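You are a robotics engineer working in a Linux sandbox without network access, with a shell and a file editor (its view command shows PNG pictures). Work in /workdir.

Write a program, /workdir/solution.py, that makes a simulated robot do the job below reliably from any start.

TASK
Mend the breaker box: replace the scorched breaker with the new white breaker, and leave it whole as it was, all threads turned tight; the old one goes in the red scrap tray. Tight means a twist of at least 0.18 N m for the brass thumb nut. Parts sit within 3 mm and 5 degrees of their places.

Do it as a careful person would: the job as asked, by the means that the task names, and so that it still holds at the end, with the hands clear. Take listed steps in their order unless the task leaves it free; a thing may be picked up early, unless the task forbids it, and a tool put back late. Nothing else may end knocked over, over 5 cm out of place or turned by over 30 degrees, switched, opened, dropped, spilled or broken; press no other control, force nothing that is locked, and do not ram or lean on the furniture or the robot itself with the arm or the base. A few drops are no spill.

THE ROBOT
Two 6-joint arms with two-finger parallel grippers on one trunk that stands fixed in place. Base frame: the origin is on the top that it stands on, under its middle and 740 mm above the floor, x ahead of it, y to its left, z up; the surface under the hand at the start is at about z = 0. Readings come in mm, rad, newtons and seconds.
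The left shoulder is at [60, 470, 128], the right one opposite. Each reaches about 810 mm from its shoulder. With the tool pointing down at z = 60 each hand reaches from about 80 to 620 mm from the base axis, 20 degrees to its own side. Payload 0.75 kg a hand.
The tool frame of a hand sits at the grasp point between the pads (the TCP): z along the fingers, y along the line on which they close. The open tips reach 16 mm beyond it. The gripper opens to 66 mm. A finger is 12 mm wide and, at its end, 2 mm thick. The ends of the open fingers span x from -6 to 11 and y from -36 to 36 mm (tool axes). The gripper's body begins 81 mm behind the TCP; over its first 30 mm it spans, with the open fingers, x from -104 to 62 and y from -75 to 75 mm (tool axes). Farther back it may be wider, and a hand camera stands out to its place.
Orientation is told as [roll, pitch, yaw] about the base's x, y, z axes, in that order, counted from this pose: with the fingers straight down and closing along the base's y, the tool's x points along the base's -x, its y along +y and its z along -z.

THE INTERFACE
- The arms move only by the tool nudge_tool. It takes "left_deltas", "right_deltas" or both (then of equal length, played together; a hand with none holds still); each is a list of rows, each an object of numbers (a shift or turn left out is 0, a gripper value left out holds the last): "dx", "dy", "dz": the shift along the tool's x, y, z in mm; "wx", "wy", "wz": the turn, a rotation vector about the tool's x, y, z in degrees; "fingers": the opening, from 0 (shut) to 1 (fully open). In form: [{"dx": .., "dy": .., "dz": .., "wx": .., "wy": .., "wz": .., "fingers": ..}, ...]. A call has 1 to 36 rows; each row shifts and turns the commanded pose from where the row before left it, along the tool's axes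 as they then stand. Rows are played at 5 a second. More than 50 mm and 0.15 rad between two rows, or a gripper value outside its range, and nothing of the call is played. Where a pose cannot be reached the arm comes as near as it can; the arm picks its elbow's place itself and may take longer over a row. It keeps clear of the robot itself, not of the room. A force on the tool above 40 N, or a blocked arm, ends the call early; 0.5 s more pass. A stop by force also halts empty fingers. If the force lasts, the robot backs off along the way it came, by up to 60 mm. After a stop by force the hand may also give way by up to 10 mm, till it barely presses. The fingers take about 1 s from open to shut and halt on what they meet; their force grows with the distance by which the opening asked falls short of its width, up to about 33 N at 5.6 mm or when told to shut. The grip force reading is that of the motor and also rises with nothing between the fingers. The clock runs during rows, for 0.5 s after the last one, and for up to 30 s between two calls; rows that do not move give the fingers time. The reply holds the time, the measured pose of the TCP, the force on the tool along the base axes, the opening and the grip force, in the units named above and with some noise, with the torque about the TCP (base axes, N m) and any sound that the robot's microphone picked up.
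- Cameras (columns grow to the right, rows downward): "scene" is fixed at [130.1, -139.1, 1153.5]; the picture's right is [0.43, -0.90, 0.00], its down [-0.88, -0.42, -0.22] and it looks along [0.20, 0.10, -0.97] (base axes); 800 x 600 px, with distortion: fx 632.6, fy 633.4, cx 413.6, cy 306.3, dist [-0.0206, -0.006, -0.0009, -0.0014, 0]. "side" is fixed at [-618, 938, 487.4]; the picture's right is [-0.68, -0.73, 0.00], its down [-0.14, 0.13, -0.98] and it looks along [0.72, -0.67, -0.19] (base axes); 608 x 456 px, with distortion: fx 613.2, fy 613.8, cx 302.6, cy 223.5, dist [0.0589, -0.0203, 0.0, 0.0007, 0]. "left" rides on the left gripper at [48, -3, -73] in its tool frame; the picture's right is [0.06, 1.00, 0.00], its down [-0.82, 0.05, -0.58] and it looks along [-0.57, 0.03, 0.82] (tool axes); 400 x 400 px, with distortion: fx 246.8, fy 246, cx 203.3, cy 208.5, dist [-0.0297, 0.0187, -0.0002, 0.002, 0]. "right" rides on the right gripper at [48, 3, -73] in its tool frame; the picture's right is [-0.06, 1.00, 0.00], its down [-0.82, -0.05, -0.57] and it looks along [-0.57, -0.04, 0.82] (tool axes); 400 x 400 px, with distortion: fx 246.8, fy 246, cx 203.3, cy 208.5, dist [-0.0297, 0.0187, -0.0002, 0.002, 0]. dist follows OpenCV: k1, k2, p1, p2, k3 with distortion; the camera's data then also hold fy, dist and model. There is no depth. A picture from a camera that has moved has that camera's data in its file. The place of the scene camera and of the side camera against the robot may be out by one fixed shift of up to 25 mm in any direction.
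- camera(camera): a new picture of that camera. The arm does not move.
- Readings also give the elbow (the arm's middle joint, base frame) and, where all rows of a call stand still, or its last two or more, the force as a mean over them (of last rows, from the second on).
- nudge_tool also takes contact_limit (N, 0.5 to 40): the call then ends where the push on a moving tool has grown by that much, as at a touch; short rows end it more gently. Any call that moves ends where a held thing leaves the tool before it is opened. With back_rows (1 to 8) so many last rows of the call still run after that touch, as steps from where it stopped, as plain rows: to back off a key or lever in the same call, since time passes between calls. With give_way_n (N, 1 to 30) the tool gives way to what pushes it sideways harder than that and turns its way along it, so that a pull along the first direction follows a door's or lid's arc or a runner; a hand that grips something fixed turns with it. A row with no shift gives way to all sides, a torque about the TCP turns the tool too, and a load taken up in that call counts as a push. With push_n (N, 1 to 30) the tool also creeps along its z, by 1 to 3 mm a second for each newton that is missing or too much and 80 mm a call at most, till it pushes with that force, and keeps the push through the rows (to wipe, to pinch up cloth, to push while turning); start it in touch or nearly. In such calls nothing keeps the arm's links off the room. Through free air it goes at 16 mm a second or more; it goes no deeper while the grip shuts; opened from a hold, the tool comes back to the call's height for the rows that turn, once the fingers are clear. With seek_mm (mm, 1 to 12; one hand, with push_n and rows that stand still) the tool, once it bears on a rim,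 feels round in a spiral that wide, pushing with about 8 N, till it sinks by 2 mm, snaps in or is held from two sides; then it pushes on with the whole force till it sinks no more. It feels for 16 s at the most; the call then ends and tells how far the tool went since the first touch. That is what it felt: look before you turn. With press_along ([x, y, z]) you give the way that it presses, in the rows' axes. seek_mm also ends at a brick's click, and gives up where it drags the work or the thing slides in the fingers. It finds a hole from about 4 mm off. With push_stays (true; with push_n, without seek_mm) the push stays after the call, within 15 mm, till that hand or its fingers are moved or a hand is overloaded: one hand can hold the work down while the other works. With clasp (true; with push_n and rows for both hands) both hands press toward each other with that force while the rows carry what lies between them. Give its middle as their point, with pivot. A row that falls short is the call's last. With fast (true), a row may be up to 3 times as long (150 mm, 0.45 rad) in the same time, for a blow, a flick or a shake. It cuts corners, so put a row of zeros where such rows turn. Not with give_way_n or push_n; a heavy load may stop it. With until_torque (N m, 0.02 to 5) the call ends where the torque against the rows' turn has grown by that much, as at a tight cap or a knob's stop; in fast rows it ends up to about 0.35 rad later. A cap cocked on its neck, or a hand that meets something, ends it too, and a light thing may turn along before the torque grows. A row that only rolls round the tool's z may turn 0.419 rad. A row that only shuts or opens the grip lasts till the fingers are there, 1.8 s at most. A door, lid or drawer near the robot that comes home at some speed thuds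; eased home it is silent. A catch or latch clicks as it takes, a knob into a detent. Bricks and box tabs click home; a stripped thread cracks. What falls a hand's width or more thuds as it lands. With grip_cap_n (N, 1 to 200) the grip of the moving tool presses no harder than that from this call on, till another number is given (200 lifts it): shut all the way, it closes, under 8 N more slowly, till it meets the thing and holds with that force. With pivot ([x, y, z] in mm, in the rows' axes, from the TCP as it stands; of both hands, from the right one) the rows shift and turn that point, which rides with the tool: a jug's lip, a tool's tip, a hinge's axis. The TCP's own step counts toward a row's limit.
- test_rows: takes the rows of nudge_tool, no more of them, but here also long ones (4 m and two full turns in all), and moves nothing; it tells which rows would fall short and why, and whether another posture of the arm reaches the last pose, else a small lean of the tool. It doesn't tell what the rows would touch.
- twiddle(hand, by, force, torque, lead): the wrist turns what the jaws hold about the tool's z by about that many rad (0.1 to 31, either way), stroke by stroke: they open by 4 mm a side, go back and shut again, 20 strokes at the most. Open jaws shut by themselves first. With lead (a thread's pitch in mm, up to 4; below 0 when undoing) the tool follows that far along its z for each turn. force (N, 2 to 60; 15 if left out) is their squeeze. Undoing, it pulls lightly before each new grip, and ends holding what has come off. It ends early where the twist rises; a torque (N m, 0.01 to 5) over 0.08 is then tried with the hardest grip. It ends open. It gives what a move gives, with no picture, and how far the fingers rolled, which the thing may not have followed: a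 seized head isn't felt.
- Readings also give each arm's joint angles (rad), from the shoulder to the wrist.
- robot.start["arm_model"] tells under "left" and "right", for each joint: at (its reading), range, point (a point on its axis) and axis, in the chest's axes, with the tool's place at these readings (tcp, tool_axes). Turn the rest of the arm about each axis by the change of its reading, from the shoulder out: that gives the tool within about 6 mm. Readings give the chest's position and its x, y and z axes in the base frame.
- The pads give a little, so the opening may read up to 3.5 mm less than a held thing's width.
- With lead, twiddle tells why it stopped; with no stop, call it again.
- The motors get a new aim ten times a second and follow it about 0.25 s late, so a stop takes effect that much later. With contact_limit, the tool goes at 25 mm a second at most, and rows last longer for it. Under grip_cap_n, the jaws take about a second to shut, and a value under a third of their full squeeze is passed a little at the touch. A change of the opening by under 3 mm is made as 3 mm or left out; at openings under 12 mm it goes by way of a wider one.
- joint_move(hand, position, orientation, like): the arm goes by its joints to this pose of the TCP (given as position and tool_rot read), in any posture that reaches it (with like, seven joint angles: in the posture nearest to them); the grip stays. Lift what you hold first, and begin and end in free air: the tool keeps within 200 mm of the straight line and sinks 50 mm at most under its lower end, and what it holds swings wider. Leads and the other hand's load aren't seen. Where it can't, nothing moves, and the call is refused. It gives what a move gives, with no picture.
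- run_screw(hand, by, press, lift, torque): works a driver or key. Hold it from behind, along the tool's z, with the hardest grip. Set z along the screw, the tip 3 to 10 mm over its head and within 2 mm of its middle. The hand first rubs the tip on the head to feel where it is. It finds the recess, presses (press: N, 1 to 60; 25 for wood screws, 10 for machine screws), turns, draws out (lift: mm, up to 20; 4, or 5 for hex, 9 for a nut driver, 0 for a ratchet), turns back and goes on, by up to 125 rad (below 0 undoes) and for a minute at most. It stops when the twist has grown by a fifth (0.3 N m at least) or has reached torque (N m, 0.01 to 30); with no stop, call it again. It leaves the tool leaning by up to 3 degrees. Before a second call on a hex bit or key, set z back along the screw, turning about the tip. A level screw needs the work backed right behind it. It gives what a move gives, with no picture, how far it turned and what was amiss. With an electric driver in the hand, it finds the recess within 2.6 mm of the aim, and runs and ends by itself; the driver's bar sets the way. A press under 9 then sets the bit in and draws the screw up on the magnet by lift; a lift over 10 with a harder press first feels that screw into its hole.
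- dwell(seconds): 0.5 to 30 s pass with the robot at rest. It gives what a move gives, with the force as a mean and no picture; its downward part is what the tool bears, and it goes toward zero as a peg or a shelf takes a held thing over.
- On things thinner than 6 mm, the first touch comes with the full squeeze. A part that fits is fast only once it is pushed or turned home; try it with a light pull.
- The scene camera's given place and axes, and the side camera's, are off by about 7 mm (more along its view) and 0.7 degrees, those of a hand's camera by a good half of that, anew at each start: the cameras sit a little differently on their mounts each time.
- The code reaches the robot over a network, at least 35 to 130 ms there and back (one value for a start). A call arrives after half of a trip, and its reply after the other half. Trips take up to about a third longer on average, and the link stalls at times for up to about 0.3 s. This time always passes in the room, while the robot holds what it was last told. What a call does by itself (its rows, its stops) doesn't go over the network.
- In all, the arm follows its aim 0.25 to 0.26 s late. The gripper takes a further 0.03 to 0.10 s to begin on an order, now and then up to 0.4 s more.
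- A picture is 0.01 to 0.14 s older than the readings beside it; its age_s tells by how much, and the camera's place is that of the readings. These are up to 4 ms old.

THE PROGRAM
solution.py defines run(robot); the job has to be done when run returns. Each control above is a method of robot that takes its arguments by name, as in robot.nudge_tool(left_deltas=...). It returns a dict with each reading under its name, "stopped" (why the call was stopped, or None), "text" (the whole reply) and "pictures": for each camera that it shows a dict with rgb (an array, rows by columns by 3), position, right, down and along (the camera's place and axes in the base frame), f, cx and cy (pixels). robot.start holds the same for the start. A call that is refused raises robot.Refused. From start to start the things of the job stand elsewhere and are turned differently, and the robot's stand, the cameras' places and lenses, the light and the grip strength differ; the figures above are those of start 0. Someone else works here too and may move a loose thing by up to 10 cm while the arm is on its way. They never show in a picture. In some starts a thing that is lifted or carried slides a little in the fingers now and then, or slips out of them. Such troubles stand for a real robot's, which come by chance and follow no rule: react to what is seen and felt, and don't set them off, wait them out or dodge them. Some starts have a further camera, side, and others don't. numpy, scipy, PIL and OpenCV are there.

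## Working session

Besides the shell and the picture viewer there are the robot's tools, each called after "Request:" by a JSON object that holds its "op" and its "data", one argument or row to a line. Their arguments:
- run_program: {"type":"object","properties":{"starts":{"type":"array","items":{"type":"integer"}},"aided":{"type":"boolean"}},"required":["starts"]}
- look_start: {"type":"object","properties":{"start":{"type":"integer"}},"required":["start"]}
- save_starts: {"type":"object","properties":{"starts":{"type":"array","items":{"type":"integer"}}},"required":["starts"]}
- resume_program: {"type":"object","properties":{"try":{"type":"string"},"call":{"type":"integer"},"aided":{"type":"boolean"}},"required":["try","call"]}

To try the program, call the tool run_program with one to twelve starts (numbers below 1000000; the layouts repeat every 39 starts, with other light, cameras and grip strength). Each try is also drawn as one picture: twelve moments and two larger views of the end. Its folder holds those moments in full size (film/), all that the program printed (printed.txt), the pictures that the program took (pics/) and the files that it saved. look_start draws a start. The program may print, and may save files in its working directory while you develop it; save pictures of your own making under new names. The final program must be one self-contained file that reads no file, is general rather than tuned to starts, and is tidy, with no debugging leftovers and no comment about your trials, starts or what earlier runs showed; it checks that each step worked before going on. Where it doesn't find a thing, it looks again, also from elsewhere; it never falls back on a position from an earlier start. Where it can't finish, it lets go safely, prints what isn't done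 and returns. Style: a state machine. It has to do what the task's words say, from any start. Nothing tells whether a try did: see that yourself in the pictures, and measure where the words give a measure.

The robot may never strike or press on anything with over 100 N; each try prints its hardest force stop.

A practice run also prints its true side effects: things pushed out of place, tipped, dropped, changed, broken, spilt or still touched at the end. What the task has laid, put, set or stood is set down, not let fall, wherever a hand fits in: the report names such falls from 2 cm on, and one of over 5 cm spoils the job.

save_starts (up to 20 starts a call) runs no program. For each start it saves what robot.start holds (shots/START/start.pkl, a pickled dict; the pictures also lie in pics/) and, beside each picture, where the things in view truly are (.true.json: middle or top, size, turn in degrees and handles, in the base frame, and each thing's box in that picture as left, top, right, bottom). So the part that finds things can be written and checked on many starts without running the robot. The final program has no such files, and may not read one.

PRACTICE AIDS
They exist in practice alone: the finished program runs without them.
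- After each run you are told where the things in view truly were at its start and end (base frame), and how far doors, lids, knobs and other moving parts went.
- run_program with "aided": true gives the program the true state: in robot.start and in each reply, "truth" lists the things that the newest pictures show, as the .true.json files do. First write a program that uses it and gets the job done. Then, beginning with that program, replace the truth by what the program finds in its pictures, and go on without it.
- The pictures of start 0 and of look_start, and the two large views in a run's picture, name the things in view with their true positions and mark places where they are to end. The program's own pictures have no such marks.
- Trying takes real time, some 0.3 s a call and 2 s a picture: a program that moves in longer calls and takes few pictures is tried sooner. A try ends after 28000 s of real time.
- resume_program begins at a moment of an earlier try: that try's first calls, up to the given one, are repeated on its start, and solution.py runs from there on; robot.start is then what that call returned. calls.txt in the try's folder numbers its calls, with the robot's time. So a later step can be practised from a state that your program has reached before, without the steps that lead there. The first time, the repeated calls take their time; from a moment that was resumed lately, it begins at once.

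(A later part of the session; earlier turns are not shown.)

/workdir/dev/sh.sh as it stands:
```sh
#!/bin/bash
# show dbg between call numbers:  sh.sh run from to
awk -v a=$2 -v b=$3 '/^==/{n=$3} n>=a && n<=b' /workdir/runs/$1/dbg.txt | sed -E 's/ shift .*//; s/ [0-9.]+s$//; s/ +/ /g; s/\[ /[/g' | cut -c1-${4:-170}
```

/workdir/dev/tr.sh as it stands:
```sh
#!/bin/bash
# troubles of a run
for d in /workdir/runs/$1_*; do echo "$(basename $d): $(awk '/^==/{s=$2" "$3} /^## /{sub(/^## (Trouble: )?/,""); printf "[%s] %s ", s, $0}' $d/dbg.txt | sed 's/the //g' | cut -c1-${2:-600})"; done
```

Request:
{"op": "run_program", "data": {
  "starts": [25,26,29,32,36,37,9,17,20,0,4,6],
  "aided": true
}}

```text
start 25: the program ran to its end; ended at 1158 s after 832 calls; force stops 0; side effects: none; picture: runs/024_start25/film.png
truly, at the start (base frame, mm): grey breaker cover middle [318.0, -45.0, 67.0], turned -90.0 degrees; grey main switch middle [318.0, -9.0, 57.0], turned -90.0 degrees; new white breaker middle [328.0, -218.0, 49.0], turned -102.0 degrees; cream lighting breaker middle [318.0, -81.0, 57.0], turned -90.0 degrees; orange busbar middle [349.0, -45.0, 70.0], turned -90.0 degrees; brass thumb nut middle [318.0, 36.0, 81.0], turned -90.0 degrees; brass thumb nut middle [318.0, -126.0, 81.0], turned -90.0 degrees; scorched breaker middle [318.0, -45.0, 57.0], turned -90.0 degrees; red scrap tray inside top [428.0, -365.0, 16.0], turned -90.0 degrees; wooden breaker case middle [318.0, -45.0, 51.0], turned -90.0 degrees; teal kit board middle [358.0, -45.0, 19.0], turned -90.0 degrees; red scrap tray middle [428.0, -365.0, 30.0], turned -90.0 degrees; breaker box leaflet middle [636.0, -320.0, 133.0], turned -90.0 degrees; fuse board leaflet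 middle [636.0, 120.0, 133.0], turned -90.0 degrees
truly, at the end (base frame, mm): grey breaker cover middle [318.0, -43.0, 67.0], turned -90.0 degrees; grey main switch middle [317.0, -8.0, 57.0], turned -90.0 degrees; new white breaker middle [317.0, -44.0, 57.0], turned -90.0 degrees; cream lighting breaker middle [318.0, -80.0, 57.0], turned -89.0 degrees; orange busbar middle [349.0, -44.0, 70.0], turned -90.0 degrees; brass thumb nut middle [317.0, 37.0, 81.0], turned -49.0 degrees; brass thumb nut middle [318.0, -125.0, 81.0], turned 17.0 degrees; scorched breaker middle [428.0, -363.0, 53.0], turned -89.0 degrees; green t-shirt middle [277.0, 507.0, 29.0], its own corners (two of the hem, then the upper outer ends) [[191.0, 506.0, 6.0], [275.0, 474.0, 18.0], [254.0, 606.0, 5.0], [261.0, 433.0, 5.0]], the middle of its top edge [343.0, 594.0, 7.0], 19% lying open; blue wash tub middle [404.0, 510.0, 25.0], turned -90.0 degrees; red scrap tray middle [428.0, -365.0, 30.0], turned -90.0 degrees; grey t-shirt middle [497.0, 507.0, 29.0], its own corners (two of the hem, then the upper outer ends) [[411.0, 506.0, 6.0], [495.0, 474.0, 18.0], [474.0, 606.0, 5.0], [481.0, 433.0, 5.0]], the middle of its top edge [563.0, 594.0, 7.0], 19% lying open; breaker box leaflet middle [636.0, -320.0, 133.0], turned -90.0 degrees; stock carton middle [100.0, -770.0, 440.0], turned -180.0 degrees; 6 A stock carton lid middle [100.0, -763.0, 472.0], turned to -0.0 degrees (shut 0.0, open 170.0)
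truly, parts that move: 6 A stock carton lid turns from 0 (shut) to 170 (open) degrees: -0 at the start, -0 to -0 on the way, -0 at the end
The breaker box is mended. [troubles 0]

start 26: the program ran to its end; ended at 1132 s after 811 calls; force stops 0; side effects: none; picture: runs/024_start26/film.png
truly, at the start (base frame, mm): grey breaker cover middle [318.0, -45.0, 67.0], turned -90.0 degrees; grey main switch middle [318.0, -9.0, 57.0], turned -90.0 degrees; new white breaker middle [443.0, -34.0, 49.0], turned 1.0 degrees; cream lighting breaker middle [318.0, -81.0, 57.0], turned -90.0 degrees; orange busbar middle [349.0, -45.0, 70.0], turned -90.0 degrees; brass thumb nut middle [318.0, 36.0, 81.0], turned -90.0 degrees; brass thumb nut middle [318.0, -126.0, 81.0], turned -90.0 degrees; scorched breaker middle [318.0, -45.0, 57.0], turned -90.0 degrees; red scrap tray inside top [371.0, -294.0, 16.0], turned -79.0 degrees; wooden breaker case middle [318.0, -45.0, 51.0], turned -90.0 degrees; teal kit board middle [358.0, -45.0, 19.0], turned -90.0 degrees; red scrap tray middle [371.0, -294.0, 30.0], turned -79.0 degrees; fuse board leaflet middle [636.0, 120.0, 133.0], turned -90.0 degrees; breaker box leaflet middle [636.0, -320.0, 133.0], turned -90.0 degrees
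truly, at the end (base frame, mm): grey breaker cover middle [318.0, -44.0, 67.0], turned -90.0 degrees; grey main switch middle [317.0, -8.0, 57.0], turned -90.0 degrees; new white breaker middle [317.0, -44.0, 57.0], turned -90.0 degrees; cream lighting breaker middle [317.0, -80.0, 57.0], turned -90.0 degrees; orange busbar middle [349.0, -44.0, 70.0], turned -90.0 degrees; brass thumb nut middle [317.0, 37.0, 81.0], turned -101.0 degrees; brass thumb nut middle [318.0, -125.0, 81.0], turned -57.0 degrees; scorched breaker middle [372.0, -298.0, 53.0], turned -91.0 degrees; red scrap tray inside top [371.0, -294.0, 16.0], turned -79.0 degrees; blue wash tub middle [404.0, 510.0, 25.0], turned -90.0 degrees; red scrap tray middle [371.0, -294.0, 30.0], turned -79.0 degrees; breaker box leaflet middle [636.0, -320.0, 133.0], turned -90.0 degrees
The breaker box is mended. [troubles 1]

start 29: the program ran to its end; ended at 1209 s after 831 calls; force stops 0; side effects: none; picture: runs/024_start29/film.png
truly, at the start (base frame, mm): grey breaker cover middle [318.0, -45.0, 67.0], turned -90.0 degrees; grey main switch middle [318.0, -9.0, 57.0], turned -90.0 degrees; new white breaker middle [454.0, -68.0, 49.0], turned 65.0 degrees; cream lighting breaker middle [318.0, -81.0, 57.0], turned -90.0 degrees; orange busbar middle [349.0, -45.0, 70.0], turned -90.0 degrees; brass thumb nut middle [318.0, 36.0, 81.0], turned -90.0 degrees; brass thumb nut middle [318.0, -126.0, 81.0], turned -90.0 degrees; scorched breaker middle [318.0, -45.0, 57.0], turned -90.0 degrees; red scrap tray inside top [309.0, -251.0, 16.0], turned -17.0 degrees; red scrap tray middle [309.0, -251.0, 30.0], turned -17.0 degrees; wooden breaker case middle [318.0, -45.0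, 51.0], turned -90.0 degrees; teal kit board middle [358.0, -45.0, 19.0], turned -90.0 degrees; breaker box leaflet middle [636.0, -320.0, 133.0], turned -90.0 degrees; fuse board leaflet middle [636.0, 120.0, 133.0], turned -90.0 degrees
truly, at the end (base frame, mm): grey breaker cover middle [317.0, -44.0, 67.0], turned -90.0 degrees; grey main switch middle [317.0, -8.0, 57.0], turned -90.0 degrees; new white breaker middle [317.0, -44.0, 57.0], turned -90.0 degrees; cream lighting breaker middle [317.0, -80.0, 57.0], turned -90.0 degrees; orange busbar middle [349.0, -44.0, 70.0], turned -90.0 degrees; brass thumb nut middle [317.0, 37.0, 81.0], turned -41.0 degrees; brass thumb nut middle [318.0, -125.0, 81.0], turned 15.0 degrees; scorched breaker middle [307.0, -255.0, 53.0], turned -90.0 degrees; red scrap tray inside top [309.0, -251.0, 16.0], turned -17.0 degrees; red scrap tray middle [309.0, -251.0, 30.0], turned -17.0 degrees; breaker box leaflet middle [636.0, -320.0, 133.0], turned -90.0 degrees
The breaker box is mended. [troubles 0]

start 32: the program ran to its end; ended at 1305 s after 874 calls; force stops 0; side effects: none; picture: runs/024_start32/film.png
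truly, at the start (base frame, mm): grey breaker cover middle [318.0, -45.0, 67.0], turned -90.0 degrees; grey main switch middle [318.0, -9.0, 57.0], turned -90.0 degrees; new white breaker middle [428.0, -126.0, 49.0], turned -167.0 degrees; cream lighting breaker middle [318.0, -81.0, 57.0], turned -90.0 degrees; orange busbar middle [349.0, -45.0, 70.0], turned -90.0 degrees; brass thumb nut middle [318.0, 36.0, 81.0], turned -90.0 degrees; brass thumb nut middle [318.0, -126.0, 81.0], turned -90.0 degrees; scorched breaker middle [318.0, -45.0, 57.0], turned -90.0 degrees; red scrap tray inside top [428.0, -365.0, 16.0], turned -90.0 degrees; wooden breaker case middle [318.0, -45.0, 51.0], turned -90.0 degrees; red scrap tray middle [428.0, -365.0, 30.0], turned -90.0 degrees; teal kit board middle [358.0, -45.0, 19.0], turned -90.0 degrees; breaker box leaflet middle [636.0, -320.0, 133.0], turned -90.0 degrees; fuse board leaflet middle [636.0, 120.0, 133.0], turned -90.0 degrees
truly, at the end (base frame, mm): grey breaker cover middle [318.0, -44.0, 67.0], turned -90.0 degrees; grey main switch middle [318.0, -9.0, 57.0], turned -90.0 degrees; new white breaker middle [318.0, -45.0, 57.0], turned -90.0 degrees; cream lighting breaker middle [317.0, -81.0, 57.0], turned -90.0 degrees; orange busbar middle [349.0, -45.0, 70.0], turned -90.0 degrees; brass thumb nut middle [318.0, 36.0, 81.0], turned -42.0 degrees; brass thumb nut middle [317.0, -126.0, 81.0], turned -64.0 degrees; scorched breaker middle [424.0, -365.0, 53.0], turned -90.0 degrees; red scrap tray inside top [428.0, -365.0, 16.0], turned -90.0 degrees; green t-shirt middle [276.0, 507.0, 29.0], its own corners (two of the hem, then the upper outer ends) [[191.0, 506.0, 6.0], [274.0, 474.0, 18.0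], [254.0, 607.0, 5.0], [261.0, 433.0, 5.0]], the middle of its top edge [343.0, 594.0, 7.0], 19% lying open; blue wash tub middle [404.0, 510.0, 25.0], turned -90.0 degrees; red scrap tray middle [428.0, -365.0, 30.0], turned -90.0 degrees; grey t-shirt middle [496.0, 507.0, 29.0], its own corners (two of the hem, then the upper outer ends) [[411.0, 506.0, 6.0], [494.0, 474.0, 18.0], [474.0, 607.0, 5.0], [481.0, 433.0, 5.0]], the middle of its top edge [563.0, 594.0, 7.0], 19% lying open; breaker box leaflet middle [636.0, -320.0, 133.0], turned -90.0 degrees; stock carton middle [100.0, -770.0, 440.0], turned -180.0 degrees
The breaker box is mended. [troubles 1]

start 36: the program ran to its end; ended at 1229 s after 882 calls; force stops 0; side effects: none; picture: runs/024_start36/film.png
truly, at the start (base frame, mm): grey breaker cover middle [318.0, -45.0, 67.0], turned -90.0 degrees; grey main switch middle [318.0, -9.0, 57.0], turned -90.0 degrees; new white breaker middle [290.0, -239.0, 49.0], turned 145.0 degrees; cream lighting breaker middle [318.0, -81.0, 57.0], turned -90.0 degrees; orange busbar middle [349.0, -45.0, 70.0], turned -90.0 degrees; brass thumb nut middle [318.0, 36.0, 81.0], turned -90.0 degrees; brass thumb nut middle [318.0, -126.0, 81.0], turned -90.0 degrees; scorched breaker middle [318.0, -45.0, 57.0], turned -90.0 degrees; red scrap tray inside top [428.0, -365.0, 16.0], turned -90.0 degrees; grey t-shirt middle [496.0, 507.0, 29.0], its own corners (two of the hem, then the upper outer ends) [[411.0, 506.0, 6.0], [494.0, 474.0, 18.0], [474.0, 607.0, 5.0], [481.0, 433.0, 5.0]], the middle of its top edge [563.0, 594.0, 7.0], 19% lying open; blue wash tub middle [404.0, 510.0, 25.0], turned -90.0 degrees; green t-shirt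 middle [276.0, 507.0, 29.0], its own corners (two of the hem, then the upper outer ends) [[191.0, 506.0, 6.0], [274.0, 474.0, 18.0], [254.0, 607.0, 5.0], [261.0, 433.0, 5.0]], the middle of its top edge [343.0, 594.0, 7.0], 19% lying open; red scrap tray middle [428.0, -365.0, 30.0], turned -90.0 degrees; breaker box leaflet middle [636.0, -320.0, 133.0], turned -90.0 degrees
truly, at the end (base frame, mm): grey breaker cover middle [318.0, -44.0, 67.0], turned -90.0 degrees; grey main switch middle [317.0, -9.0, 57.0], turned -90.0 degrees; new white breaker middle [317.0, -45.0, 57.0], turned -90.0 degrees; cream lighting breaker middle [317.0, -81.0, 57.0], turned -90.0 degrees; orange busbar middle [349.0, -45.0, 70.0], turned -90.0 degrees; brass thumb nut middle [317.0, 36.0, 81.0], turned -40.0 degrees; brass thumb nut middle [318.0, -126.0, 81.0], turned -52.0 degrees; scorched breaker middle [431.0, -367.0, 53.0], turned -90.0 degrees; red scrap tray inside top [428.0, -365.0, 16.0], turned -90.0 degrees; green t-shirt middle [276.0, 507.0, 29.0], its own corners (two of the hem, then the upper outer ends) [[191.0, 506.0, 6.0], [274.0, 474.0, 18.0], [254.0, 607.0, 5.0], [261.0, 433.0, 5.0]], the middle of its top edge [343.0, 594.0, 7.0], 19% lying open; red scrap tray middle [428.0, -365.0, 30.0], turned -90.0 degrees; blue wash tub middle [404.0, 510.0, 25.0], turned -90.0 degrees; grey t-shirt middle [496.0, 507.0, 29.0], its own corners (two of the hem, then the upper outer ends) [[411.0, 506.0, 6.0], [494.0, 474.0, 18.0], [474.0, 607.0, 5.0], [481.0, 433.0, 5.0]], the middle of its top edge [563.0, 594.0, 7.0], 19% lying open; breaker box leaflet middle [636.0, -320.0, 133.0], turned -90.0 degrees; stock carton middle [100.0, -770.0, 440.0], turned -180.0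 degrees; 6 A stock carton lid middle [100.0, -763.0, 472.0], turned to -0.0 degrees (shut 0.0, open 170.0)
truly, parts that move: 6 A stock carton lid turns from 0 (shut) to 170 (open) degrees: -0 at the start, -0 to -0 on the way, -0 at the end
The breaker box is mended. [troubles 2]

start 37: the program ran to its end; ended at 1208 s after 880 calls; force stops 0; side effects: none; picture: runs/024_start37/film.png
truly, at the start (base frame, mm): grey breaker cover middle [318.0, -45.0, 67.0], turned -90.0 degrees; grey main switch middle [318.0, -9.0, 57.0], turned -90.0 degrees; new white breaker middle [355.0, -226.0, 49.0], turned -177.0 degrees; cream lighting breaker middle [318.0, -81.0, 57.0], turned -90.0 degrees; orange busbar middle [349.0, -45.0, 70.0], turned -90.0 degrees; brass thumb nut middle [318.0, 36.0, 81.0], turned -90.0 degrees; brass thumb nut middle [318.0, -126.0, 81.0], turned -90.0 degrees; scorched breaker middle [318.0, -45.0, 57.0], turned -90.0 degrees; red scrap tray inside top [428.0, -365.0, 16.0], turned -90.0 degrees; wooden breaker case middle [318.0, -45.0, 51.0], turned -90.0 degrees; teal kit board middle [358.0, -45.0, 19.0], turned -90.0 degrees; red scrap tray middle [428.0, -365.0, 30.0], turned -90.0 degrees; breaker box leaflet middle [636.0, -320.0, 133.0], turned -90.0 degrees; fuse board leaflet middle [636.0, 120.0, 133.0], turned -90.0 degrees
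truly, at the end (base frame, mm): grey breaker cover middle [317.0, -44.0, 67.0], turned -90.0 degrees; grey main switch middle [317.0, -9.0, 57.0], turned -90.0 degrees; new white breaker middle [317.0, -45.0, 57.0], turned -90.0 degrees; cream lighting breaker middle [317.0, -81.0, 57.0], turned -90.0 degrees; orange busbar middle [348.0, -45.0, 70.0], turned -90.0 degrees; brass thumb nut middle [317.0, 36.0, 81.0], turned -80.0 degrees; brass thumb nut middle [317.0, -126.0, 81.0], turned -8.0 degrees; scorched breaker middle [429.0, -364.0, 53.0], turned -90.0 degrees; red scrap tray inside top [428.0, -365.0, 16.0], turned -90.0 degrees; green t-shirt middle [276.0, 507.0, 29.0], its own corners (two of the hem, then the upper outer ends) [[191.0, 506.0, 6.0], [274.0, 474.0, 18.0], [254.0, 607.0, 5.0], [261.0, 433.0, 5.0]], the middle of its top edge [343.0, 594.0, 7.0], 19% lying open; blue wash tub middle [404.0, 510.0, 25.0], turned -90.0 degrees; red scrap tray middle [428.0, -365.0, 30.0], turned -90.0 degrees; grey t-shirt middle [496.0, 507.0, 29.0], its own corners (two of the hem, then the upper outer ends) [[411.0, 506.0, 6.0], [494.0, 474.0, 18.0], [474.0, 607.0, 5.0], [481.0, 433.0, 5.0]], the middle of its top edge [563.0, 594.0, 7.0], 19% lying open; stock carton middle [100.0, -770.0, 440.0], turned -180.0 degrees; breaker box leaflet middle [636.0, -320.0, 133.0], turned -90.0 degrees; 6 A stock carton lid middle [100.0, -763.0, 472.0], turned to -0.0 degrees (shut 0.0, open 170.0)
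truly, parts that move: 6 A stock carton lid turns from 0 (shut) to 170 (open) degrees: -0 at the start, -0 to -0 on the way, -0 at the end
The breaker box is mended. [troubles 1]

start 9: the program ran to its end; ended at 1154 s after 834 calls; force stops 0; side effects: none; picture: runs/024_start9/film.png
truly, at the start (base frame, mm): grey breaker cover middle [318.0, -45.0, 67.0], turned -90.0 degrees; grey main switch middle [318.0, -9.0, 57.0], turned -90.0 degrees; new white breaker middle [343.0, -245.0, 49.0], turned 81.0 degrees; cream lighting breaker middle [318.0, -81.0, 57.0], turned -90.0 degrees; orange busbar middle [349.0, -45.0, 70.0], turned -90.0 degrees; brass thumb nut middle [318.0, 36.0, 81.0], turned -90.0 degrees; brass thumb nut middle [318.0, -126.0, 81.0], turned -90.0 degrees; scorched breaker middle [318.0, -45.0, 57.0], turned -90.0 degrees; red scrap tray inside top [428.0, -365.0, 16.0], turned -90.0 degrees; blue wash tub middle [404.0, 510.0, 25.0], turned -90.0 degrees; grey t-shirt middle [496.0, 507.0, 29.0], its own corners (two of the hem, then the upper outer ends) [[411.0, 506.0, 6.0], [494.0, 474.0, 18.0], [474.0, 607.0, 5.0], [481.0, 433.0, 5.0]], the middle of its top edge [563.0, 594.0, 7.0], 19% lying open; green t-shirt middle [276.0, 507.0, 29.0], its own corners (two of the hem, then the upper outer ends) [[191.0, 506.0, 6.0], [274.0, 474.0, 18.0], [254.0, 607.0, 5.0], [261.0, 433.0, 5.0]], the middle of its top edge [343.0, 594.0, 7.0], 19% lying open; red scrap tray middle [428.0, -365.0, 30.0], turned -90.0 degrees; wooden breaker case middle [318.0, -45.0, 51.0], turned -90.0 degrees; breaker box leaflet middle [636.0, -320.0, 133.0], turned -90.0 degrees; teal kit board middle [358.0, -45.0, 19.0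], turned -90.0 degrees
truly, at the end (base frame, mm): grey breaker cover middle [317.0, -44.0, 67.0], turned -90.0 degrees; grey main switch middle [317.0, -8.0, 57.0], turned -90.0 degrees; new white breaker middle [317.0, -44.0, 57.0], turned -90.0 degrees; cream lighting breaker middle [318.0, -80.0, 57.0], turned -90.0 degrees; orange busbar middle [349.0, -44.0, 70.0], turned -90.0 degrees; brass thumb nut middle [317.0, 37.0, 81.0], turned -58.0 degrees; brass thumb nut middle [318.0, -125.0, 81.0], turned -61.0 degrees; scorched breaker middle [428.0, -367.0, 53.0], turned -90.0 degrees; red scrap tray inside top [428.0, -365.0, 16.0], turned -90.0 degrees; green t-shirt middle [276.0, 507.0, 29.0], its own corners (two of the hem, then the upper outer ends) [[191.0, 506.0, 6.0], [274.0, 474.0, 18.0], [254.0, 607.0, 5.0], [261.0, 433.0, 5.0]], the middle of its top edge [343.0, 594.0, 7.0], 19% lying open; red scrap tray middle [428.0, -365.0, 30.0], turned -90.0 degrees; blue wash tub middle [404.0, 510.0, 25.0], turned -90.0 degrees; grey t-shirt middle [496.0, 507.0, 29.0], its own corners (two of the hem, then the upper outer ends) [[411.0, 506.0, 6.0], [494.0, 474.0, 18.0], [474.0, 607.0, 5.0], [481.0, 433.0, 5.0]], the middle of its top edge [563.0, 594.0, 7.0], 19% lying open; breaker box leaflet middle [636.0, -320.0, 133.0], turned -90.0 degrees; stock carton middle [100.0, -770.0, 440.0], turned -180.0 degrees; 6 A stock carton lid middle [100.0, -763.0, 472.0], turned to -0.0 degrees (shut 0.0, open 170.0)
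truly, parts that move: 6 A stock carton lid turns from 0 (shut) to 170 (open) degrees: -0 at the start, -0 to -0 on the way, -0 at the end
The breaker box is mended. [troubles 0]

start 17: the program ran to its end; ended at 1185 s after 865 calls; force stops 0; side effects: none; picture: runs/024_start17/film.png
truly, at the start (base frame, mm): grey breaker cover middle [318.0, -45.0, 67.0], turned -90.0 degrees; grey main switch middle [318.0, -9.0, 57.0], turned -90.0 degrees; new white breaker middle [465.0, -121.0, 49.0], turned -110.0 degrees; cream lighting breaker middle [318.0, -81.0, 57.0], turned -90.0 degrees; orange busbar middle [349.0, -45.0, 70.0], turned -90.0 degrees; brass thumb nut middle [318.0, 36.0, 81.0], turned -90.0 degrees; brass thumb nut middle [318.0, -126.0, 81.0], turned -90.0 degrees; scorched breaker middle [318.0, -45.0, 57.0], turned -90.0 degrees; red scrap tray inside top [374.0, -293.0, 16.0], turned -10.0 degrees; wooden breaker case middle [318.0, -45.0, 51.0], turned -90.0 degrees; teal kit board middle [358.0, -45.0, 19.0], turned -90.0 degrees; red scrap tray middle [374.0, -293.0, 30.0], turned -10.0 degrees; breaker box leaflet middle [636.0, -320.0, 133.0], turned -90.0 degrees; fuse board leaflet middle [636.0, 120.0, 133.0], turned -90.0 degrees
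truly, at the end (base frame, mm): grey breaker cover middle [317.0, -44.0, 67.0], turned -90.0 degrees; grey main switch middle [317.0, -9.0, 57.0], turned -90.0 degrees; new white breaker middle [318.0, -45.0, 57.0], turned -90.0 degrees; cream lighting breaker middle [318.0, -81.0, 57.0], turned -90.0 degrees; orange busbar middle [349.0, -44.0, 70.0], turned -90.0 degrees; brass thumb nut middle [317.0, 36.0, 81.0], turned -103.0 degrees; brass thumb nut middle [318.0, -126.0, 81.0], turned -16.0 degrees; scorched breaker middle [371.0, -297.0, 53.0], turned -90.0 degrees; red scrap tray inside top [374.0, -293.0, 16.0], turned -10.0 degrees; red scrap tray middle [374.0, -293.0, 30.0], turned -10.0 degrees; breaker box leaflet middle [636.0, -320.0, 133.0], turned -90.0 degrees; stock carton middle [100.0, -770.0, 440.0], turned -180.0 degrees; 6 A stock carton lid middle [100.0, -763.0, 472.0], turned to -0.0 degrees (shut 0.0, open 170.0)
truly, parts that move: 6 A stock carton lid turns from 0 (shut) to 170 (open) degrees: -0 at the start, -0 to -0 on the way, -0 at the end
The breaker box is mended. [troubles 0]

start 20: the program ran to its end; ended at 2215 s after 1043 calls; force stops 2, the hardest at 45 N; side effects: none; picture: runs/024_start20/film.png
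truly, at the start (base frame, mm): grey breaker cover middle [318.0, -45.0, 67.0], turned -90.0 degrees; grey main switch middle [318.0, -9.0, 57.0], turned -90.0 degrees; new white breaker middle [241.0, -190.0, 49.0], turned -71.0 degrees; cream lighting breaker middle [318.0, -81.0, 57.0], turned -90.0 degrees; orange busbar middle [349.0, -45.0, 70.0], turned -90.0 degrees; brass thumb nut middle [318.0, 36.0, 81.0], turned -90.0 degrees; brass thumb nut middle [318.0, -126.0, 81.0], turned -90.0 degrees; scorched breaker middle [318.0, -45.0, 57.0], turned -90.0 degrees; red scrap tray inside top [428.0, -365.0, 16.0], turned -90.0 degrees; wooden breaker case middle [318.0, -45.0, 51.0], turned -90.0 degrees; teal kit board middle [358.0, -45.0, 19.0], turned -90.0 degrees; red scrap tray middle [428.0, -365.0, 30.0], turned -90.0 degrees; breaker box leaflet middle [636.0, -320.0, 133.0], turned -90.0 degrees; fuse board leaflet middle [636.0, 120.0, 133.0], turned -90.0 degrees
truly, at the end (base frame, mm): grey breaker cover middle [-9.0, -129.0, 24.0], turned -88.0 degrees; grey main switch middle [318.0, -9.0, 57.0], turned -90.0 degrees; new white breaker middle [318.0, -45.0, 57.0], turned -90.0 degrees; cream lighting breaker middle [318.0, -81.0, 57.0], turned -90.0 degrees; orange busbar middle [349.0, -45.0, 70.0], turned -90.0 degrees; brass thumb nut middle [311.0, 114.0, 20.0], turned 22.0 degrees; brass thumb nut middle [328.0, -202.0, 20.0], turned 5.0 degrees; scorched breaker middle [431.0, -367.0, 53.0], turned -90.0 degrees; red scrap tray inside top [428.0, -365.0, 16.0], turned -90.0 degrees; red scrap tray middle [428.0, -365.0, 30.0], turned -90.0 degrees; blue wash tub middle [404.0, 510.0, 25.0], turned -90.0 degrees; grey t-shirt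 middle [496.0, 507.0, 29.0], its own corners (two of the hem, then the upper outer ends) [[411.0, 506.0, 6.0], [494.0, 474.0, 18.0], [474.0, 607.0, 5.0], [481.0, 433.0, 5.0]], the middle of its top edge [563.0, 594.0, 7.0], 19% lying open; breaker box leaflet middle [636.0, -320.0, 133.0], turned -90.0 degrees; stock carton middle [100.0, -770.0, 440.0], turned -180.0 degrees
Not done: the left thumb nut, the right thumb nut, the cover. [troubles 24]

start 0: the program ran to its end; ended at 1151 s after 827 calls; force stops 0; side effects: none; picture: runs/024_start0/film.png
truly, at the start (base frame, mm): grey breaker cover middle [318.0, -45.0, 67.0], turned -90.0 degrees; grey main switch middle [318.0, -9.0, 57.0], turned -90.0 degrees; new white breaker middle [267.0, -203.0, 49.0], turned -163.0 degrees; cream lighting breaker middle [318.0, -81.0, 57.0], turned -90.0 degrees; orange busbar middle [349.0, -45.0, 70.0], turned -90.0 degrees; brass thumb nut middle [318.0, 36.0, 81.0], turned -90.0 degrees; brass thumb nut middle [318.0, -126.0, 81.0], turned -90.0 degrees; scorched breaker middle [318.0, -45.0, 57.0], turned -90.0 degrees; red scrap tray inside top [428.0, -365.0, 16.0], turned -90.0 degrees; red scrap tray middle [428.0, -365.0, 30.0], turned -90.0 degrees; grey t-shirt middle [497.0, 507.0, 29.0], its own corners (two of the hem, then the upper outer ends) [[411.0, 506.0, 6.0], [495.0, 474.0, 18.0], [474.0, 606.0, 5.0], [481.0, 433.0, 5.0]], the middle of its top edge [563.0, 594.0, 7.0], 19% lying open; blue wash tub middle [404.0, 510.0, 25.0], turned -90.0 degrees; green t-shirt middle [277.0, 507.0, 29.0], its own corners (two of the hem, then the upper outer ends) [[191.0, 506.0, 6.0], [275.0, 474.0, 18.0], [254.0, 606.0,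 5.0], [261.0, 433.0, 5.0]], the middle of its top edge [343.0, 594.0, 7.0], 19% lying open; breaker box leaflet middle [636.0, -320.0, 133.0], turned -90.0 degrees; wooden breaker case middle [318.0, -45.0, 51.0], turned -90.0 degrees
truly, at the end (base frame, mm): grey breaker cover middle [318.0, -45.0, 67.0], turned -90.0 degrees; grey main switch middle [317.0, -9.0, 57.0], turned -90.0 degrees; new white breaker middle [317.0, -45.0, 57.0], turned -90.0 degrees; cream lighting breaker middle [317.0, -81.0, 57.0], turned -90.0 degrees; orange busbar middle [348.0, -45.0, 70.0], turned -90.0 degrees; brass thumb nut middle [317.0, 36.0, 81.0], turned -62.0 degrees; brass thumb nut middle [317.0, -126.0, 81.0], turned -7.0 degrees; scorched breaker middle [430.0, -366.0, 53.0], turned -90.0 degrees; red scrap tray inside top [428.0, -365.0, 16.0], turned -90.0 degrees; green t-shirt middle [277.0, 507.0, 29.0], its own corners (two of the hem, then the upper outer ends) [[191.0, 506.0, 6.0], [275.0, 474.0, 18.0], [254.0, 606.0, 5.0], [261.0, 433.0, 5.0]], the middle of its top edge [343.0, 594.0, 7.0], 19% lying open; blue wash tub middle [404.0, 510.0, 25.0], turned -90.0 degrees; red scrap tray middle [428.0, -365.0, 30.0], turned -90.0 degrees; grey t-shirt middle [497.0, 507.0, 29.0], its own corners (two of the hem, then the upper outer ends) [[411.0, 506.0, 6.0], [495.0, 474.0, 18.0], [474.0, 606.0, 5.0], [481.0, 433.0, 5.0]], the middle of its top edge [563.0, 594.0, 7.0], 19% lying open; breaker box leaflet middle [636.0, -320.0, 133.0], turned -90.0 degrees; stock carton middle [100.0, -770.0, 440.0], turned -180.0 degrees; 6 A stock carton lid middle [100.0, -763.0, 472.0], turned to -0.0 degrees (shut 0.0, open 170.0)
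truly, parts that move: 6 A stock carton lid turns from 0 (shut) to 170 (open) degrees: -0 at the start, -0 to -0 on the way, -0 at the end
The breaker box is mended. [troubles 0]

start 4: the program ran to its end; ended at 1277 s after 864 calls; force stops 0; side effects: none; picture: runs/024_start4/film.png
truly, at the start (base frame, mm): grey breaker cover middle [318.0, -45.0, 67.0], turned -90.0 degrees; grey main switch middle [318.0, -9.0, 57.0], turned -90.0 degrees; new white breaker middle [445.0, -151.0, 49.0], turned -147.0 degrees; cream lighting breaker middle [318.0, -81.0, 57.0], turned -90.0 degrees; orange busbar middle [349.0, -45.0, 70.0], turned -90.0 degrees; brass thumb nut middle [318.0, 36.0, 81.0], turned -90.0 degrees; brass thumb nut middle [318.0, -126.0, 81.0], turned -90.0 degrees; scorched breaker middle [318.0, -45.0, 57.0], turned -90.0 degrees; red scrap tray inside top [422.0, -323.0, 16.0], turned -99.0 degrees; wooden breaker case middle [318.0, -45.0, 51.0], turned -90.0 degrees; teal kit board middle [358.0, -45.0, 19.0], turned -90.0 degrees; red scrap tray middle [422.0, -323.0, 30.0], turned -99.0 degrees; breaker box leaflet middle [636.0, -320.0, 133.0], turned -90.0 degrees; fuse board leaflet middle [636.0, 120.0, 133.0], turned -90.0 degrees
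truly, at the end (base frame, mm): grey breaker cover middle [317.0, -45.0, 67.0], turned -89.0 degrees; grey main switch middle [317.0, -8.0, 57.0], turned -90.0 degrees; new white breaker middle [317.0, -44.0, 57.0], turned -90.0 degrees; cream lighting breaker middle [318.0, -80.0, 57.0], turned -90.0 degrees; orange busbar middle [349.0, -44.0, 70.0], turned -89.0 degrees; brass thumb nut middle [317.0, 37.0, 81.0], turned -70.0 degrees; brass thumb nut middle [318.0, -125.0, 81.0], turned 0.0 degrees; scorched breaker middle [421.0, -324.0, 53.0], turned -90.0 degrees; red scrap tray middle [422.0, -323.0, 30.0], turned -99.0 degrees; breaker box leaflet middle [636.0, -320.0, 133.0], turned -90.0 degrees; stock carton middle [100.0, -770.0, 440.0], turned -180.0 degrees; 6 A stock carton lid middle [100.0, -763.0, 472.0], turned to -0.0 degrees (shut 0.0, open 170.0)
truly, parts that move: 6 A stock carton lid turns from 0 (shut) to 170 (open) degrees: -0 at the start, -0 to -0 on the way, -0 at the end
The breaker box is mended. [troubles 2]

start 6: the program ran to its end; ended at 1172 s after 825 calls; force stops 0; side effects: none; picture: runs/024_start6/film.png
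truly, at the start (base frame, mm): grey breaker cover middle [318.0, -45.0, 67.0], turned -90.0 degrees; grey main switch middle [318.0, -9.0, 57.0], turned -90.0 degrees; new white breaker middle [444.0, -205.0, 49.0], turned -5.0 degrees; cream lighting breaker middle [318.0, -81.0, 57.0], turned -90.0 degrees; orange busbar middle [349.0, -45.0, 70.0], turned -90.0 degrees; brass thumb nut middle [318.0, 36.0, 81.0], turned -90.0 degrees; brass thumb nut middle [318.0, -126.0, 81.0], turned -90.0 degrees; scorched breaker middle [318.0, -45.0, 57.0], turned -90.0 degrees; red scrap tray inside top [428.0, -365.0, 16.0], turned -90.0 degrees; grey t-shirt middle [497.0, 507.0, 29.0], its own corners (two of the hem, then the upper outer ends) [[411.0, 506.0, 6.0], [495.0, 474.0, 18.0], [474.0, 606.0, 5.0], [481.0, 433.0, 5.0]], the middle of its top edge [563.0, 594.0, 7.0], 19% lying open; blue wash tub middle [404.0, 510.0, 25.0], turned -90.0 degrees; green t-shirt middle [277.0, 507.0, 29.0], its own corners (two of the hem, then the upper outer ends) [[191.0, 506.0, 6.0], [275.0, 474.0, 18.0], [254.0, 606.0, 5.0], [261.0, 433.0, 5.0]], the middle of its top edge [343.0, 594.0, 7.0], 19% lying open; red scrap tray middle [428.0, -365.0, 30.0], turned -90.0 degrees; wooden breaker case middle [318.0, -45.0, 51.0], turned -90.0 degrees; teal kit board middle [358.0, -45.0, 19.0], turned -90.0 degrees; breaker box leaflet middle [636.0, -320.0, 133.0], turned -90.0 degrees
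truly, at the end (base frame, mm): grey breaker cover middle [318.0, -43.0, 67.0], turned -90.0 degrees; grey main switch middle [317.0, -8.0, 57.0], turned -90.0 degrees; new white breaker middle [317.0, -44.0, 57.0], turned -89.0 degrees; cream lighting breaker middle [318.0, -80.0, 57.0], turned -90.0 degrees; orange busbar middle [349.0, -44.0, 70.0], turned -89.0 degrees; brass thumb nut middle [317.0, 37.0, 81.0], turned -74.0 degrees; brass thumb nut middle [318.0, -125.0, 81.0], turned -51.0 degrees; scorched breaker middle [427.0, -367.0, 53.0], turned -90.0 degrees; red scrap tray inside top [428.0, -365.0, 16.0], turned -90.0 degrees; green t-shirt middle [277.0, 507.0, 29.0], its own corners (two of the hem, then the upper outer ends) [[191.0, 506.0, 6.0], [275.0, 474.0, 18.0], [254.0, 606.0, 5.0], [261.0, 433.0, 5.0]], the middle of its top edge [343.0, 594.0, 7.0], 19% lying open; blue wash tub middle [404.0, 510.0, 25.0], turned -90.0 degrees; red scrap tray middle [428.0, -365.0, 30.0], turned -90.0 degrees; grey t-shirt middle [497.0, 507.0, 29.0], its own corners (two of the hem, then the upper outer ends) [[411.0, 506.0, 6.0], [495.0, 474.0, 18.0], [474.0, 606.0, 5.0], [481.0, 433.0, 5.0]], the middle of its top edge [563.0, 594.0, 7.0], 19% lying open; breaker box leaflet middle [636.0, -320.0, 133.0], turned -90.0 degrees; stock carton middle [100.0, -770.0, 440.0], turned -180.0 degrees; 6 A stock carton lid middle [100.0, -763.0, 472.0], turned to -0.0 degrees (shut 0.0, open 170.0)
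truly, parts that move: 6 A stock carton lid turns from 0 (shut) to 170 (open) degrees: -0 at the start, -0 to -0 on the way, -0 at the end
The breaker box is mended. [troubles 0]
```

```bash
cd /workdir; dev/tr.sh 024 700; grep -n "^==" runs/024_start20/dbg.txt | awk '{printf "%s %s; ", $2,$3}' | cut -c1-900
```

```text
024_start0: [report: 827] The breaker box is mended. 
024_start17: [report: 865] The breaker box is mended. 
024_start20: [take:cover 411] cover is not where it was. [take:cover 452] cover is not where it was. [search:cover 459] cover was not found. [take:cover 528] right hand does not get to its goal. [take:cover 543] right hand does not get to its goal. [take:cover 562] right hand was stopped: stopped in row 1 (right hand): force on tool passed its limit at 40 N (readings are from after stop); commanded pose is now measured one. [take:cover 578] cover is not where it was. [take:cover 592] right hand does not get to its goal. [take:cover 609] right hand does not get to its goal. [take:cover 626] right hand does not get to its goal. [take:cover 642] right hand does not get to its goal. [take:cover 657] right ha
024_start25: [report: 832] The breaker box is mended. 
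024_start26: [insert:cover 416] cover does not go into its place. [report: 811] The breaker box is mended. 
024_start29: [report: 831] The breaker box is mended. 
024_start32: [insert:cover 414] right hand was stopped: stopped in row 6 (right hand): held thing left tool; commanded pose is now measured one. [report: 874] The breaker box is mended. 
024_start36: [insert:cover 422] right hand was stopped: stopped in row 6 (right hand): held thing left tool; commanded pose is now measured one. [insert:cover 444] cover does not go into its place. [report: 882] The breaker box is mended. 
024_start37: [insert:cover 450] cover does not go into its place. [report: 880] The breaker box is mended. 
024_start4: [insert:cover 415] right hand was stopped: stopped in row 6 (right hand): held thing left tool; commanded pose is now measured one. [take:cover 439] cover is not where it was. [report: 864] The breaker box is mended. 
024_start6: [report: 825] The breaker box is mended. 
024_start9: [report: 834] The breaker box is mended. 
prepare: 0; find_box: 21; search:new 29; search:scrap 37; unscrew:left 45; take:left 87; lift:left 98; park:left 101; unscrew:right 113; take:right 157; lift:right 167; park:right 170; take:cover 182; lift:cover 193; park:cover 196; take:busbar 207; lift:busbar 223; park:busbar 226; take:scorched 238; lift:scorched 248; scrap:scorched 251; take:new 266; lift:new 279; insert:new 281; press_home:new 320; take:busbar 330; lift:busbar 339; park:busbar 341; take:busbar 353; lift:busbar 371; insert:busbar 373; press_home:busbar 401; take:cover 411; recover:cover 417; search:cover 420; take:cover 452; recover:cover 457; search:cover 459; recover:cover 504; search:cover 506; take:cover 528; recover:cover 540; take:cover 543; recover:cover 559; take:cover 562; recover:cover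 575; take:cover 578; recover:cover 583; search:cover 586; take:cover 592; recover:cover 606; take:cover 609; recover:cover 6
```

```bash
cd /workdir; dev/sh.sh 024_start20 182 206; dev/sh.sh 024_start20 330 352; dev/sh.sh 024_start20 411 542 210
```

```text
== take:cover 182 t 325.6
 grip right lean 0 True open 23.0 tilt 0 yaw 90
 187 box 0.81 210 [0.6 0.3 -1.2 -0.9 0.3 -0.6]
 189 box 0.74 139 [-0.4 -0. -0.4 0.3 0. 0.4]
 192 box 0.61 143 [-0.3 -0.2 -0.2 0.7 0.1 0.7]
== lift:cover 193 t 338.8
 196 cover 0.45 43 [-0. -0. -0.3 0. -0. -0. ]
 196 cover 0.60 58 [-0.1 -0.3 -0.6 -0.2 -0.5 0.4]
 196 box 0.77 226 [-0.7 -0.7 0. -1. 0.3 -0.1]
 true [([318.0, -44.0, 105.0], -90.0, 1)]
== park:cover 196 t 342.1
 spot [100. -190. 0.] tilt 0 hand 0
 199 cover 0.61 59 [-0. -0. 0. 0. 0. -0.]
 201 cover 0.62 60 [-0. -0. 0. -0. -0. -0.]
 push 2 {'rows': 10} d [0. 1. -6.7] F [0.2 1.1 3.6] at [-217.8 -146.5 -42.5 -0.3 0. -0.1]
 207 cover 0.77 173 [-0.8 -1.7 -1.8 -0.5 0.2 0.2]
 true [([105.0, -192.0, 24.0], -89.0, 0)]
== take:busbar 330 t 518.4
 grip right lean -20 False open 53.0 tilt 0 yaw 1
 334 box 0.65 508 [1.6 2.2 0.2 0.6 0.1 0.5]
 334 busbar 1.00 96 [-0.4 -0.4 -0.1 -0.1 0.8 -0. ] tilt 21
 336 box 0.67 293 [-0.6 0.4 0.2 0.2 -0.2 0.3]
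 336 busbar 1.00 98 [0. -0. 0. 0.1 -0.4 0.1] tilt 21
 338 box 0.62 125 [-0.6 0.2 0.1 -0.3 0.1 0.2]
 338 busbar 0.96 81 [0.4 0. 0.2 0.2 0.1 -0. ] tilt 21
== lift:busbar 339 t 533.6
 341 busbar 0.65 45 [0. -0. -1.2 0. 0. -0. ]
 341 busbar 0.94 65 [-0.5 0.1 1. 0.1 0.7 -0.2] tilt 21
 341 box 0.53 169 [-0.1 -0.1 0. 0.2 0.1 -0.1]
 true [([188.0, -4.0, 33.0], -90.0, 20)]
== park:busbar 341 t 535.6
 spot [178.9 -1.4 0. ] tilt 6 hand 15
 344 busbar 0.87 60 [0. -0. 0.1 -0. 0. 0. ]
 344 box 0.65 377 [3.8 -1.2 2.9 -0.8 0.1 -1. ]
 346 busbar 0.91 63 [-0. 0. -0. -0. -0. -0.]
 346 box 0.53 241 [-1.9 -0.1 -0.8 -0.1 0.2 0.9]
 push 2 {'rows': 10} d [0.1 -0.3 -7.3] F [-0.6 -0.9 4.4] at [-166.2 39.6 -55. 0.1 5.9 -0. ]
 push 2 d [2.4 -0.6 -0.3] F [-4.6 -10.2 3.5] at [-163.8 38.9 -55.3 0. 6. 0.2]
 353 box 0.60 163 [0.3 0.2 0.1 0.1 0.1 -0.1]
 353 busbar 0.68 67 [-0.1 0.3 -0.1 -0. 0.1 0.1] tilt 6
 true [([187.0, -6.0, 14.0], -90.0, 5)]
== take:cover 411 t 635.6
 grip right lean 0 True open 23.0 tilt 1 yaw 91
 415 cover 0.77 204 [-1.4 1.4 -0.5 -0.3 0.2 0.1]
 417 cover 0.10 20 [-3.3 -0. -0.6 0.7 0.4 -0.2]
## Trouble: the cover is not where it was.
== recover:cover 417 t 643.7
 true [([7.0, -176.0, 24.0], -89.0, 0)]
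== search:cover 420 t 649.3
 424 box 0.69 349 [9.6 3.3 -0.4 1.7 0.6 -0.1]
 424 cover 0.49 167 [-1.1 5.9 7.4 -3.8 -1.5 0.1]
 424 detect cover 0.99 194 (array([7.9, -173.9, 22.2]), 2, 0) [([7.0, -176.0, 24.0], -89.0, 0)]
 427 box 0.70 448 [2.5 -1.2 3.9 1.2 0.1 0.3]
 427 cover 0.43 338 [-1.3 6.9 5.9 -2.3 -4.5 -1.2]
 427 detect cover 0.37 313 (array([119.9, -158.5, 36.8]), 2, 26) [([7.0, -176.0, 24.0], -89.0, 0)]
 432 cover 0.00 0 [0. 0. 0. 0. 0. 0.]
 432 detect cover 0.28 206 (array([91.4, -206.7, 91.3]), -4, 36) [([7.0, -176.0, 24.0], -89.0, 0)]
 436 box 0.66 67 [8.7 1.2 2.7 4.4 1.1 -0.3]
 436 cover 0.26 17 [0. -0.1 -2. 0.7 -0.8 0.9]
 436 detect cover 0.91 796 (array([22.1, -163.6, 23. ]), 2, 4) [([7.0, -176.0, 24.0], -89.0, 0)]
 439 box 0.78 507 [-0.7 -1.8 -0.3 -0.5 -0.2 0.1]
 439 cover 0.40 318 [-1.6 3. 8.4 -2.7 -5.2 -2. ]
 439 detect cover 0.37 175 (array([99.6, -189.5, 70.4]), 3, 30) [([7.0, -176.0, 24.0], -89.0, 0)]
 442 box 0.79 504 [-2.1 -5.1 -2.4 0.2 -1.9 -0.6]
 442 cover 0.56 407 [-1.8 0. -7.2 -0.9 -2.2 0.2]
 442 detect cover 0.57 221 (array([118.1, -180.2, 49.2]), 1, 5) [([7.0, -176.0, 24.0], -89.0, 0)]
 445 box 0.77 393 [3.5 2.3 4.7 -0.1 -0.5 -0.2]
 445 cover 0.32 90 [4.6 -3.1 -8.2 -1.9 3.5 3.2]
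 445 detect cover 0.50 336 (array([6.5, -170.9, 24.3]), -179, 10) [([7.0, -176.0, 24.0], -89.0, 0)]
 449 box 0.88 580 [0.6 2.6 0.4 -0.3 0.9 1. ]
 449 cover 0.55 395 [-1.5 0.4 -9.4 2.8 -0.9 0.9]
 449 detect cover 0.52 305 (array([119.4, -195.1, 40.7]), 0, 5) [([7.0, -176.0, 24.0], -89.0, 0)]
 452 box 0.89 596 [0.1 0.2 0.4 -0.1 -0.1 0.1]
 452 cover 0.56 404 [-1.5 0.5 -9.2 3. -0.9 1. ]
 452 detect cover 0.52 311 (array([119.6, -197.2, 40.5]), 1, 5) [([7.0, -176.0, 24.0], -89.0, 0)]
 true [([7.0, -176.0, 24.0], -89.0, 0)]
== take:cover 452 t 775.2
 grip right lean 0 True open 23.0 tilt 5 yaw 91
 457 box 0.82 9 [0.3 -0.3 -0.2 0.2 0.3 0.4]
 457 cover 0.26 67 [-17.7 -20.2 1. 4. 2. -0.8]
## Trouble: the cover is not where it was.
== recover:cover 457 t 793.1
 true [([7.0, -176.0, 24.0], -89.0, 0)]
== search:cover 459 t 796.8
 462 box 0.77 228 [3.5 -0.4 -0.7 0.4 -0.3 0.1]
 462 cover 0.61 80 [0.2 0.4 2.1 2. 0.9 -1.1]
 462 detect cover 0.28 173 (array([103.1, -207.1, 43.6]), 2, 5) [([7.0, -176.0, 24.0], -89.0, 0)]
 467 box 0.33 35 [-3.3 -7. 0.5 2.7 -1.5 0.6]
 467 cover 0.00 0 [0. 0. 0. 0. 0. 0.]
 467 detect cover 0.26 245 (array([87.5, -216.5, 90.8]), -4, 38) [([7.0, -176.0, 24.0], -89.0, 0)]
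 471 box 0.59 79 [4.7 3. -0.5 2.3 1.2 0.8]
 471 cover 0.30 21 [0.4 0.7 8. -2.2 0.3 1.3]
 471 detect cover 0.90 803 (array([19.5, -167.7, 21.5]), 2, 2) [([7.0, -176.0, 24.0], -89.0, 0)]
 474 box 0.71 431 [3.7 4.7 3.2 2.8 0.5 0.8]
 474 cover 0.46 396 [-1.5 6.1 9.2 -1.2 -1.3 -1.1]
 474 detect cover 0.30 172 (array([87.7, -182.7, 87.9]), 22, 32) [([7.0, -176.0, 24.0], -89.0, 0)]
 477 box 0.77 475 [-0.1 -10.5 -6.7 -1. -2.7 -0.8]
 477 cover 0.66 455 [-1.2 1.3 -18.4 -0.8 0.2 0.1]
 477 detect cover 0.33 117 (array([109.4, -188.9, 92.8]), 4, 42) [([7.0, -176.0, 24.0], -89.0, 0)]
 481 box 0.88 611 [0. -0. -0.5 -0. -0.1 -0. ]
 481 cover 0.55 396 [-1.4 0.3 -9.7 2.8 -0.8 0.9]
 481 detect cover 0.55 286 (array([119.2, -220. , 64.9]), 1, 13) [([7.0, -176.0, 24.0], -89.0, 0)]
 484 box 0.84 109 [1. 0.9 2.2 1.1 -0.2 0.3]
 484 cover 0.41 49 [-3.5 -2.7 2.8 1. -2.8 -1.1]
 484 detect cover 0.36 266 (array([119.5, -181.4, 61.1]), 2, 24) [([7.0, -176.0, 24.0], -89.0, 0)]
 487 cover 0.00 0 [0. 0. 0. 0. 0. 0.]
 487 detect cover 0.55 290 (array([106.1, -175.9, 77.1]), -7, 33) [([7.0, -176.0, 24.0], -89.0, 0)]
 490 box 0.76 96 [-4.6 -1.4 2.3 0.1 0.8 0.4]
 490 cover 0.77 37 [1.1 3.1 -14.3 -0.7 0.1 -0.8]
 490 detect cover 0.49 370 (array([119.6, -195.5, 31.8]), 1, 17) [([7.0, -176.0, 24.0], -89.0, 0)]
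 494 box 0.97 94 [0.1 0.4 -0.8 1. -2.1 0. ]
 494 cover 0.74 53 [0.1 0.2 0.8 0.8 -0.1 0.6]
 494 detect cover 0.00 0 (array([119.6, -197.2, 104.1]), -13, 47) [([7.0, -176.0, 24.0], -89.0, 0)]
 497 box 0.74 464 [-0.3 -4.8 -0.1 0.3 -1. -0.6]
 497 cover 0.50 181 [1.6 2.3 3. 1. -0.1 -0.1]
 497 detect cover 0.00 0 (array([119.6, -197.2, 104.1]), -13, 47) [([7.0, -176.0, 24.0], -89.0, 0)]
 501 box 0.90 581 [-1.5 -3.1 0.1 1. -0.9 0.4]
 501 cover 0.42 126 [-0.4 -0.3 2.9 1.2 0.2 1. ]
 501 detect cover 0.00 0 (array([119.6, -197.2, 104.1]), -13, 47) [([7.0, -176.0, 24.0], -89.0, 0)]
 504 box 0.13 2 [0.1 -0. -0. 0. 0. 0.1]
 504 cover 0.00 0 [0. 0. 0. 0. 0. 0.]
 504 detect cover 0.00 0 (array([119.6, -197.2, 104.1]), -13, 47) [([7.0, -176.0, 24.0], -89.0, 0)]
## Trouble: the cover was not found.
 true [([7.0, -176.0, 24.0], -89.0, 0)]
== recover:cover 504 t 962.5
 true [([7.0, -176.0, 24.0], -89.0, 0)]
== search:cover 506 t 966.1
 510 box 0.71 215 [10.7 -0.9 0. 1.8 0.3 1. ]
 510 cover 0.44 65 [0.3 0.2 1.5 1.2 0.4 -1.1]
 510 detect cover 0.37 238 (array([86.9, -182.8, 91.2]), 4, 36) [([7.0, -176.0, 24.0], -89.0, 0)]
 515 cover 0.00 0 [0. 0. 0. 0. 0. 0.]
 515 detect cover 0.26 233 (array([88.4, -212. , 90.6]), -3, 38) [([7.0, -176.0, 24.0], -89.0, 0)]
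 519 box 0.58 80 [6. 6.2 2.5 2.9 1.8 0. ]
 519 cover 0.29 23 [0.6 0.6 5.8 -1.7 0.1 2.4]
 519 detect cover 0.91 814 (array([20.1, -172.3, 16.5]), 2, 3) [([7.0, -176.0, 24.0], -89.0, 0)]
 522 box 0.74 461 [1.7 -1.7 1.9 1.9 0.5 -0. ]
 522 cover 0.44 384 [-1.3 5.3 10.8 -1.7 -2.6 -1.6]
 522 detect cover 0.32 189 (array([94.6, -165.2, 73.9]), -6, 33) [([7.0, -176.0, 24.0], -89.0, 0)]
 525 box 0.78 483 [-1. -6.6 -3. -0.1 -2.5 -0.5]
 525 cover 0.70 456 [1.3 1.5 -21.1 -0.8 -1.7 0.2]
 525 detect cover 0.60 205 (array([116.4, -185.9, 65.3]), 1, 8) [([7.0, -176.0, 24.0], -89.0, 0)]
 528 box 0.74 443 [4.4 2.3 3. 0.3 0.1 0.3]
 528 cover 0.48 334 [-1.3 4.4 16.5 -0.8 -0.2 -0.3]
 528 detect cover 0.72 122 (array([6.1, -174.7, 27.2]), -178, 1) [([7.0, -176.0, 24.0], -89.0, 0)]
 true [([7.0, -176.0, 24.0], -89.0, 0)]
== take:cover 528 t 1048.1
 grip right lean 0 True open 23.0 tilt 1 yaw 92
 532 cover 0.62 133 [1.2 -2.9 3. -0.4 -2.5 -1.1]
 534 cover 0.60 98 [0.1 0.2 -1.1 -0.4 0.5 -0.2]
 540 cover 0.53 69 [0.3 1.2 -0.2 0.1 -1.2 0.1]
## Trouble: the right hand does not get to its goal.
== recover:cover 540 t 1069.2
 true [([6.0, -173.0, 24.0], -89.0, 0)]
```

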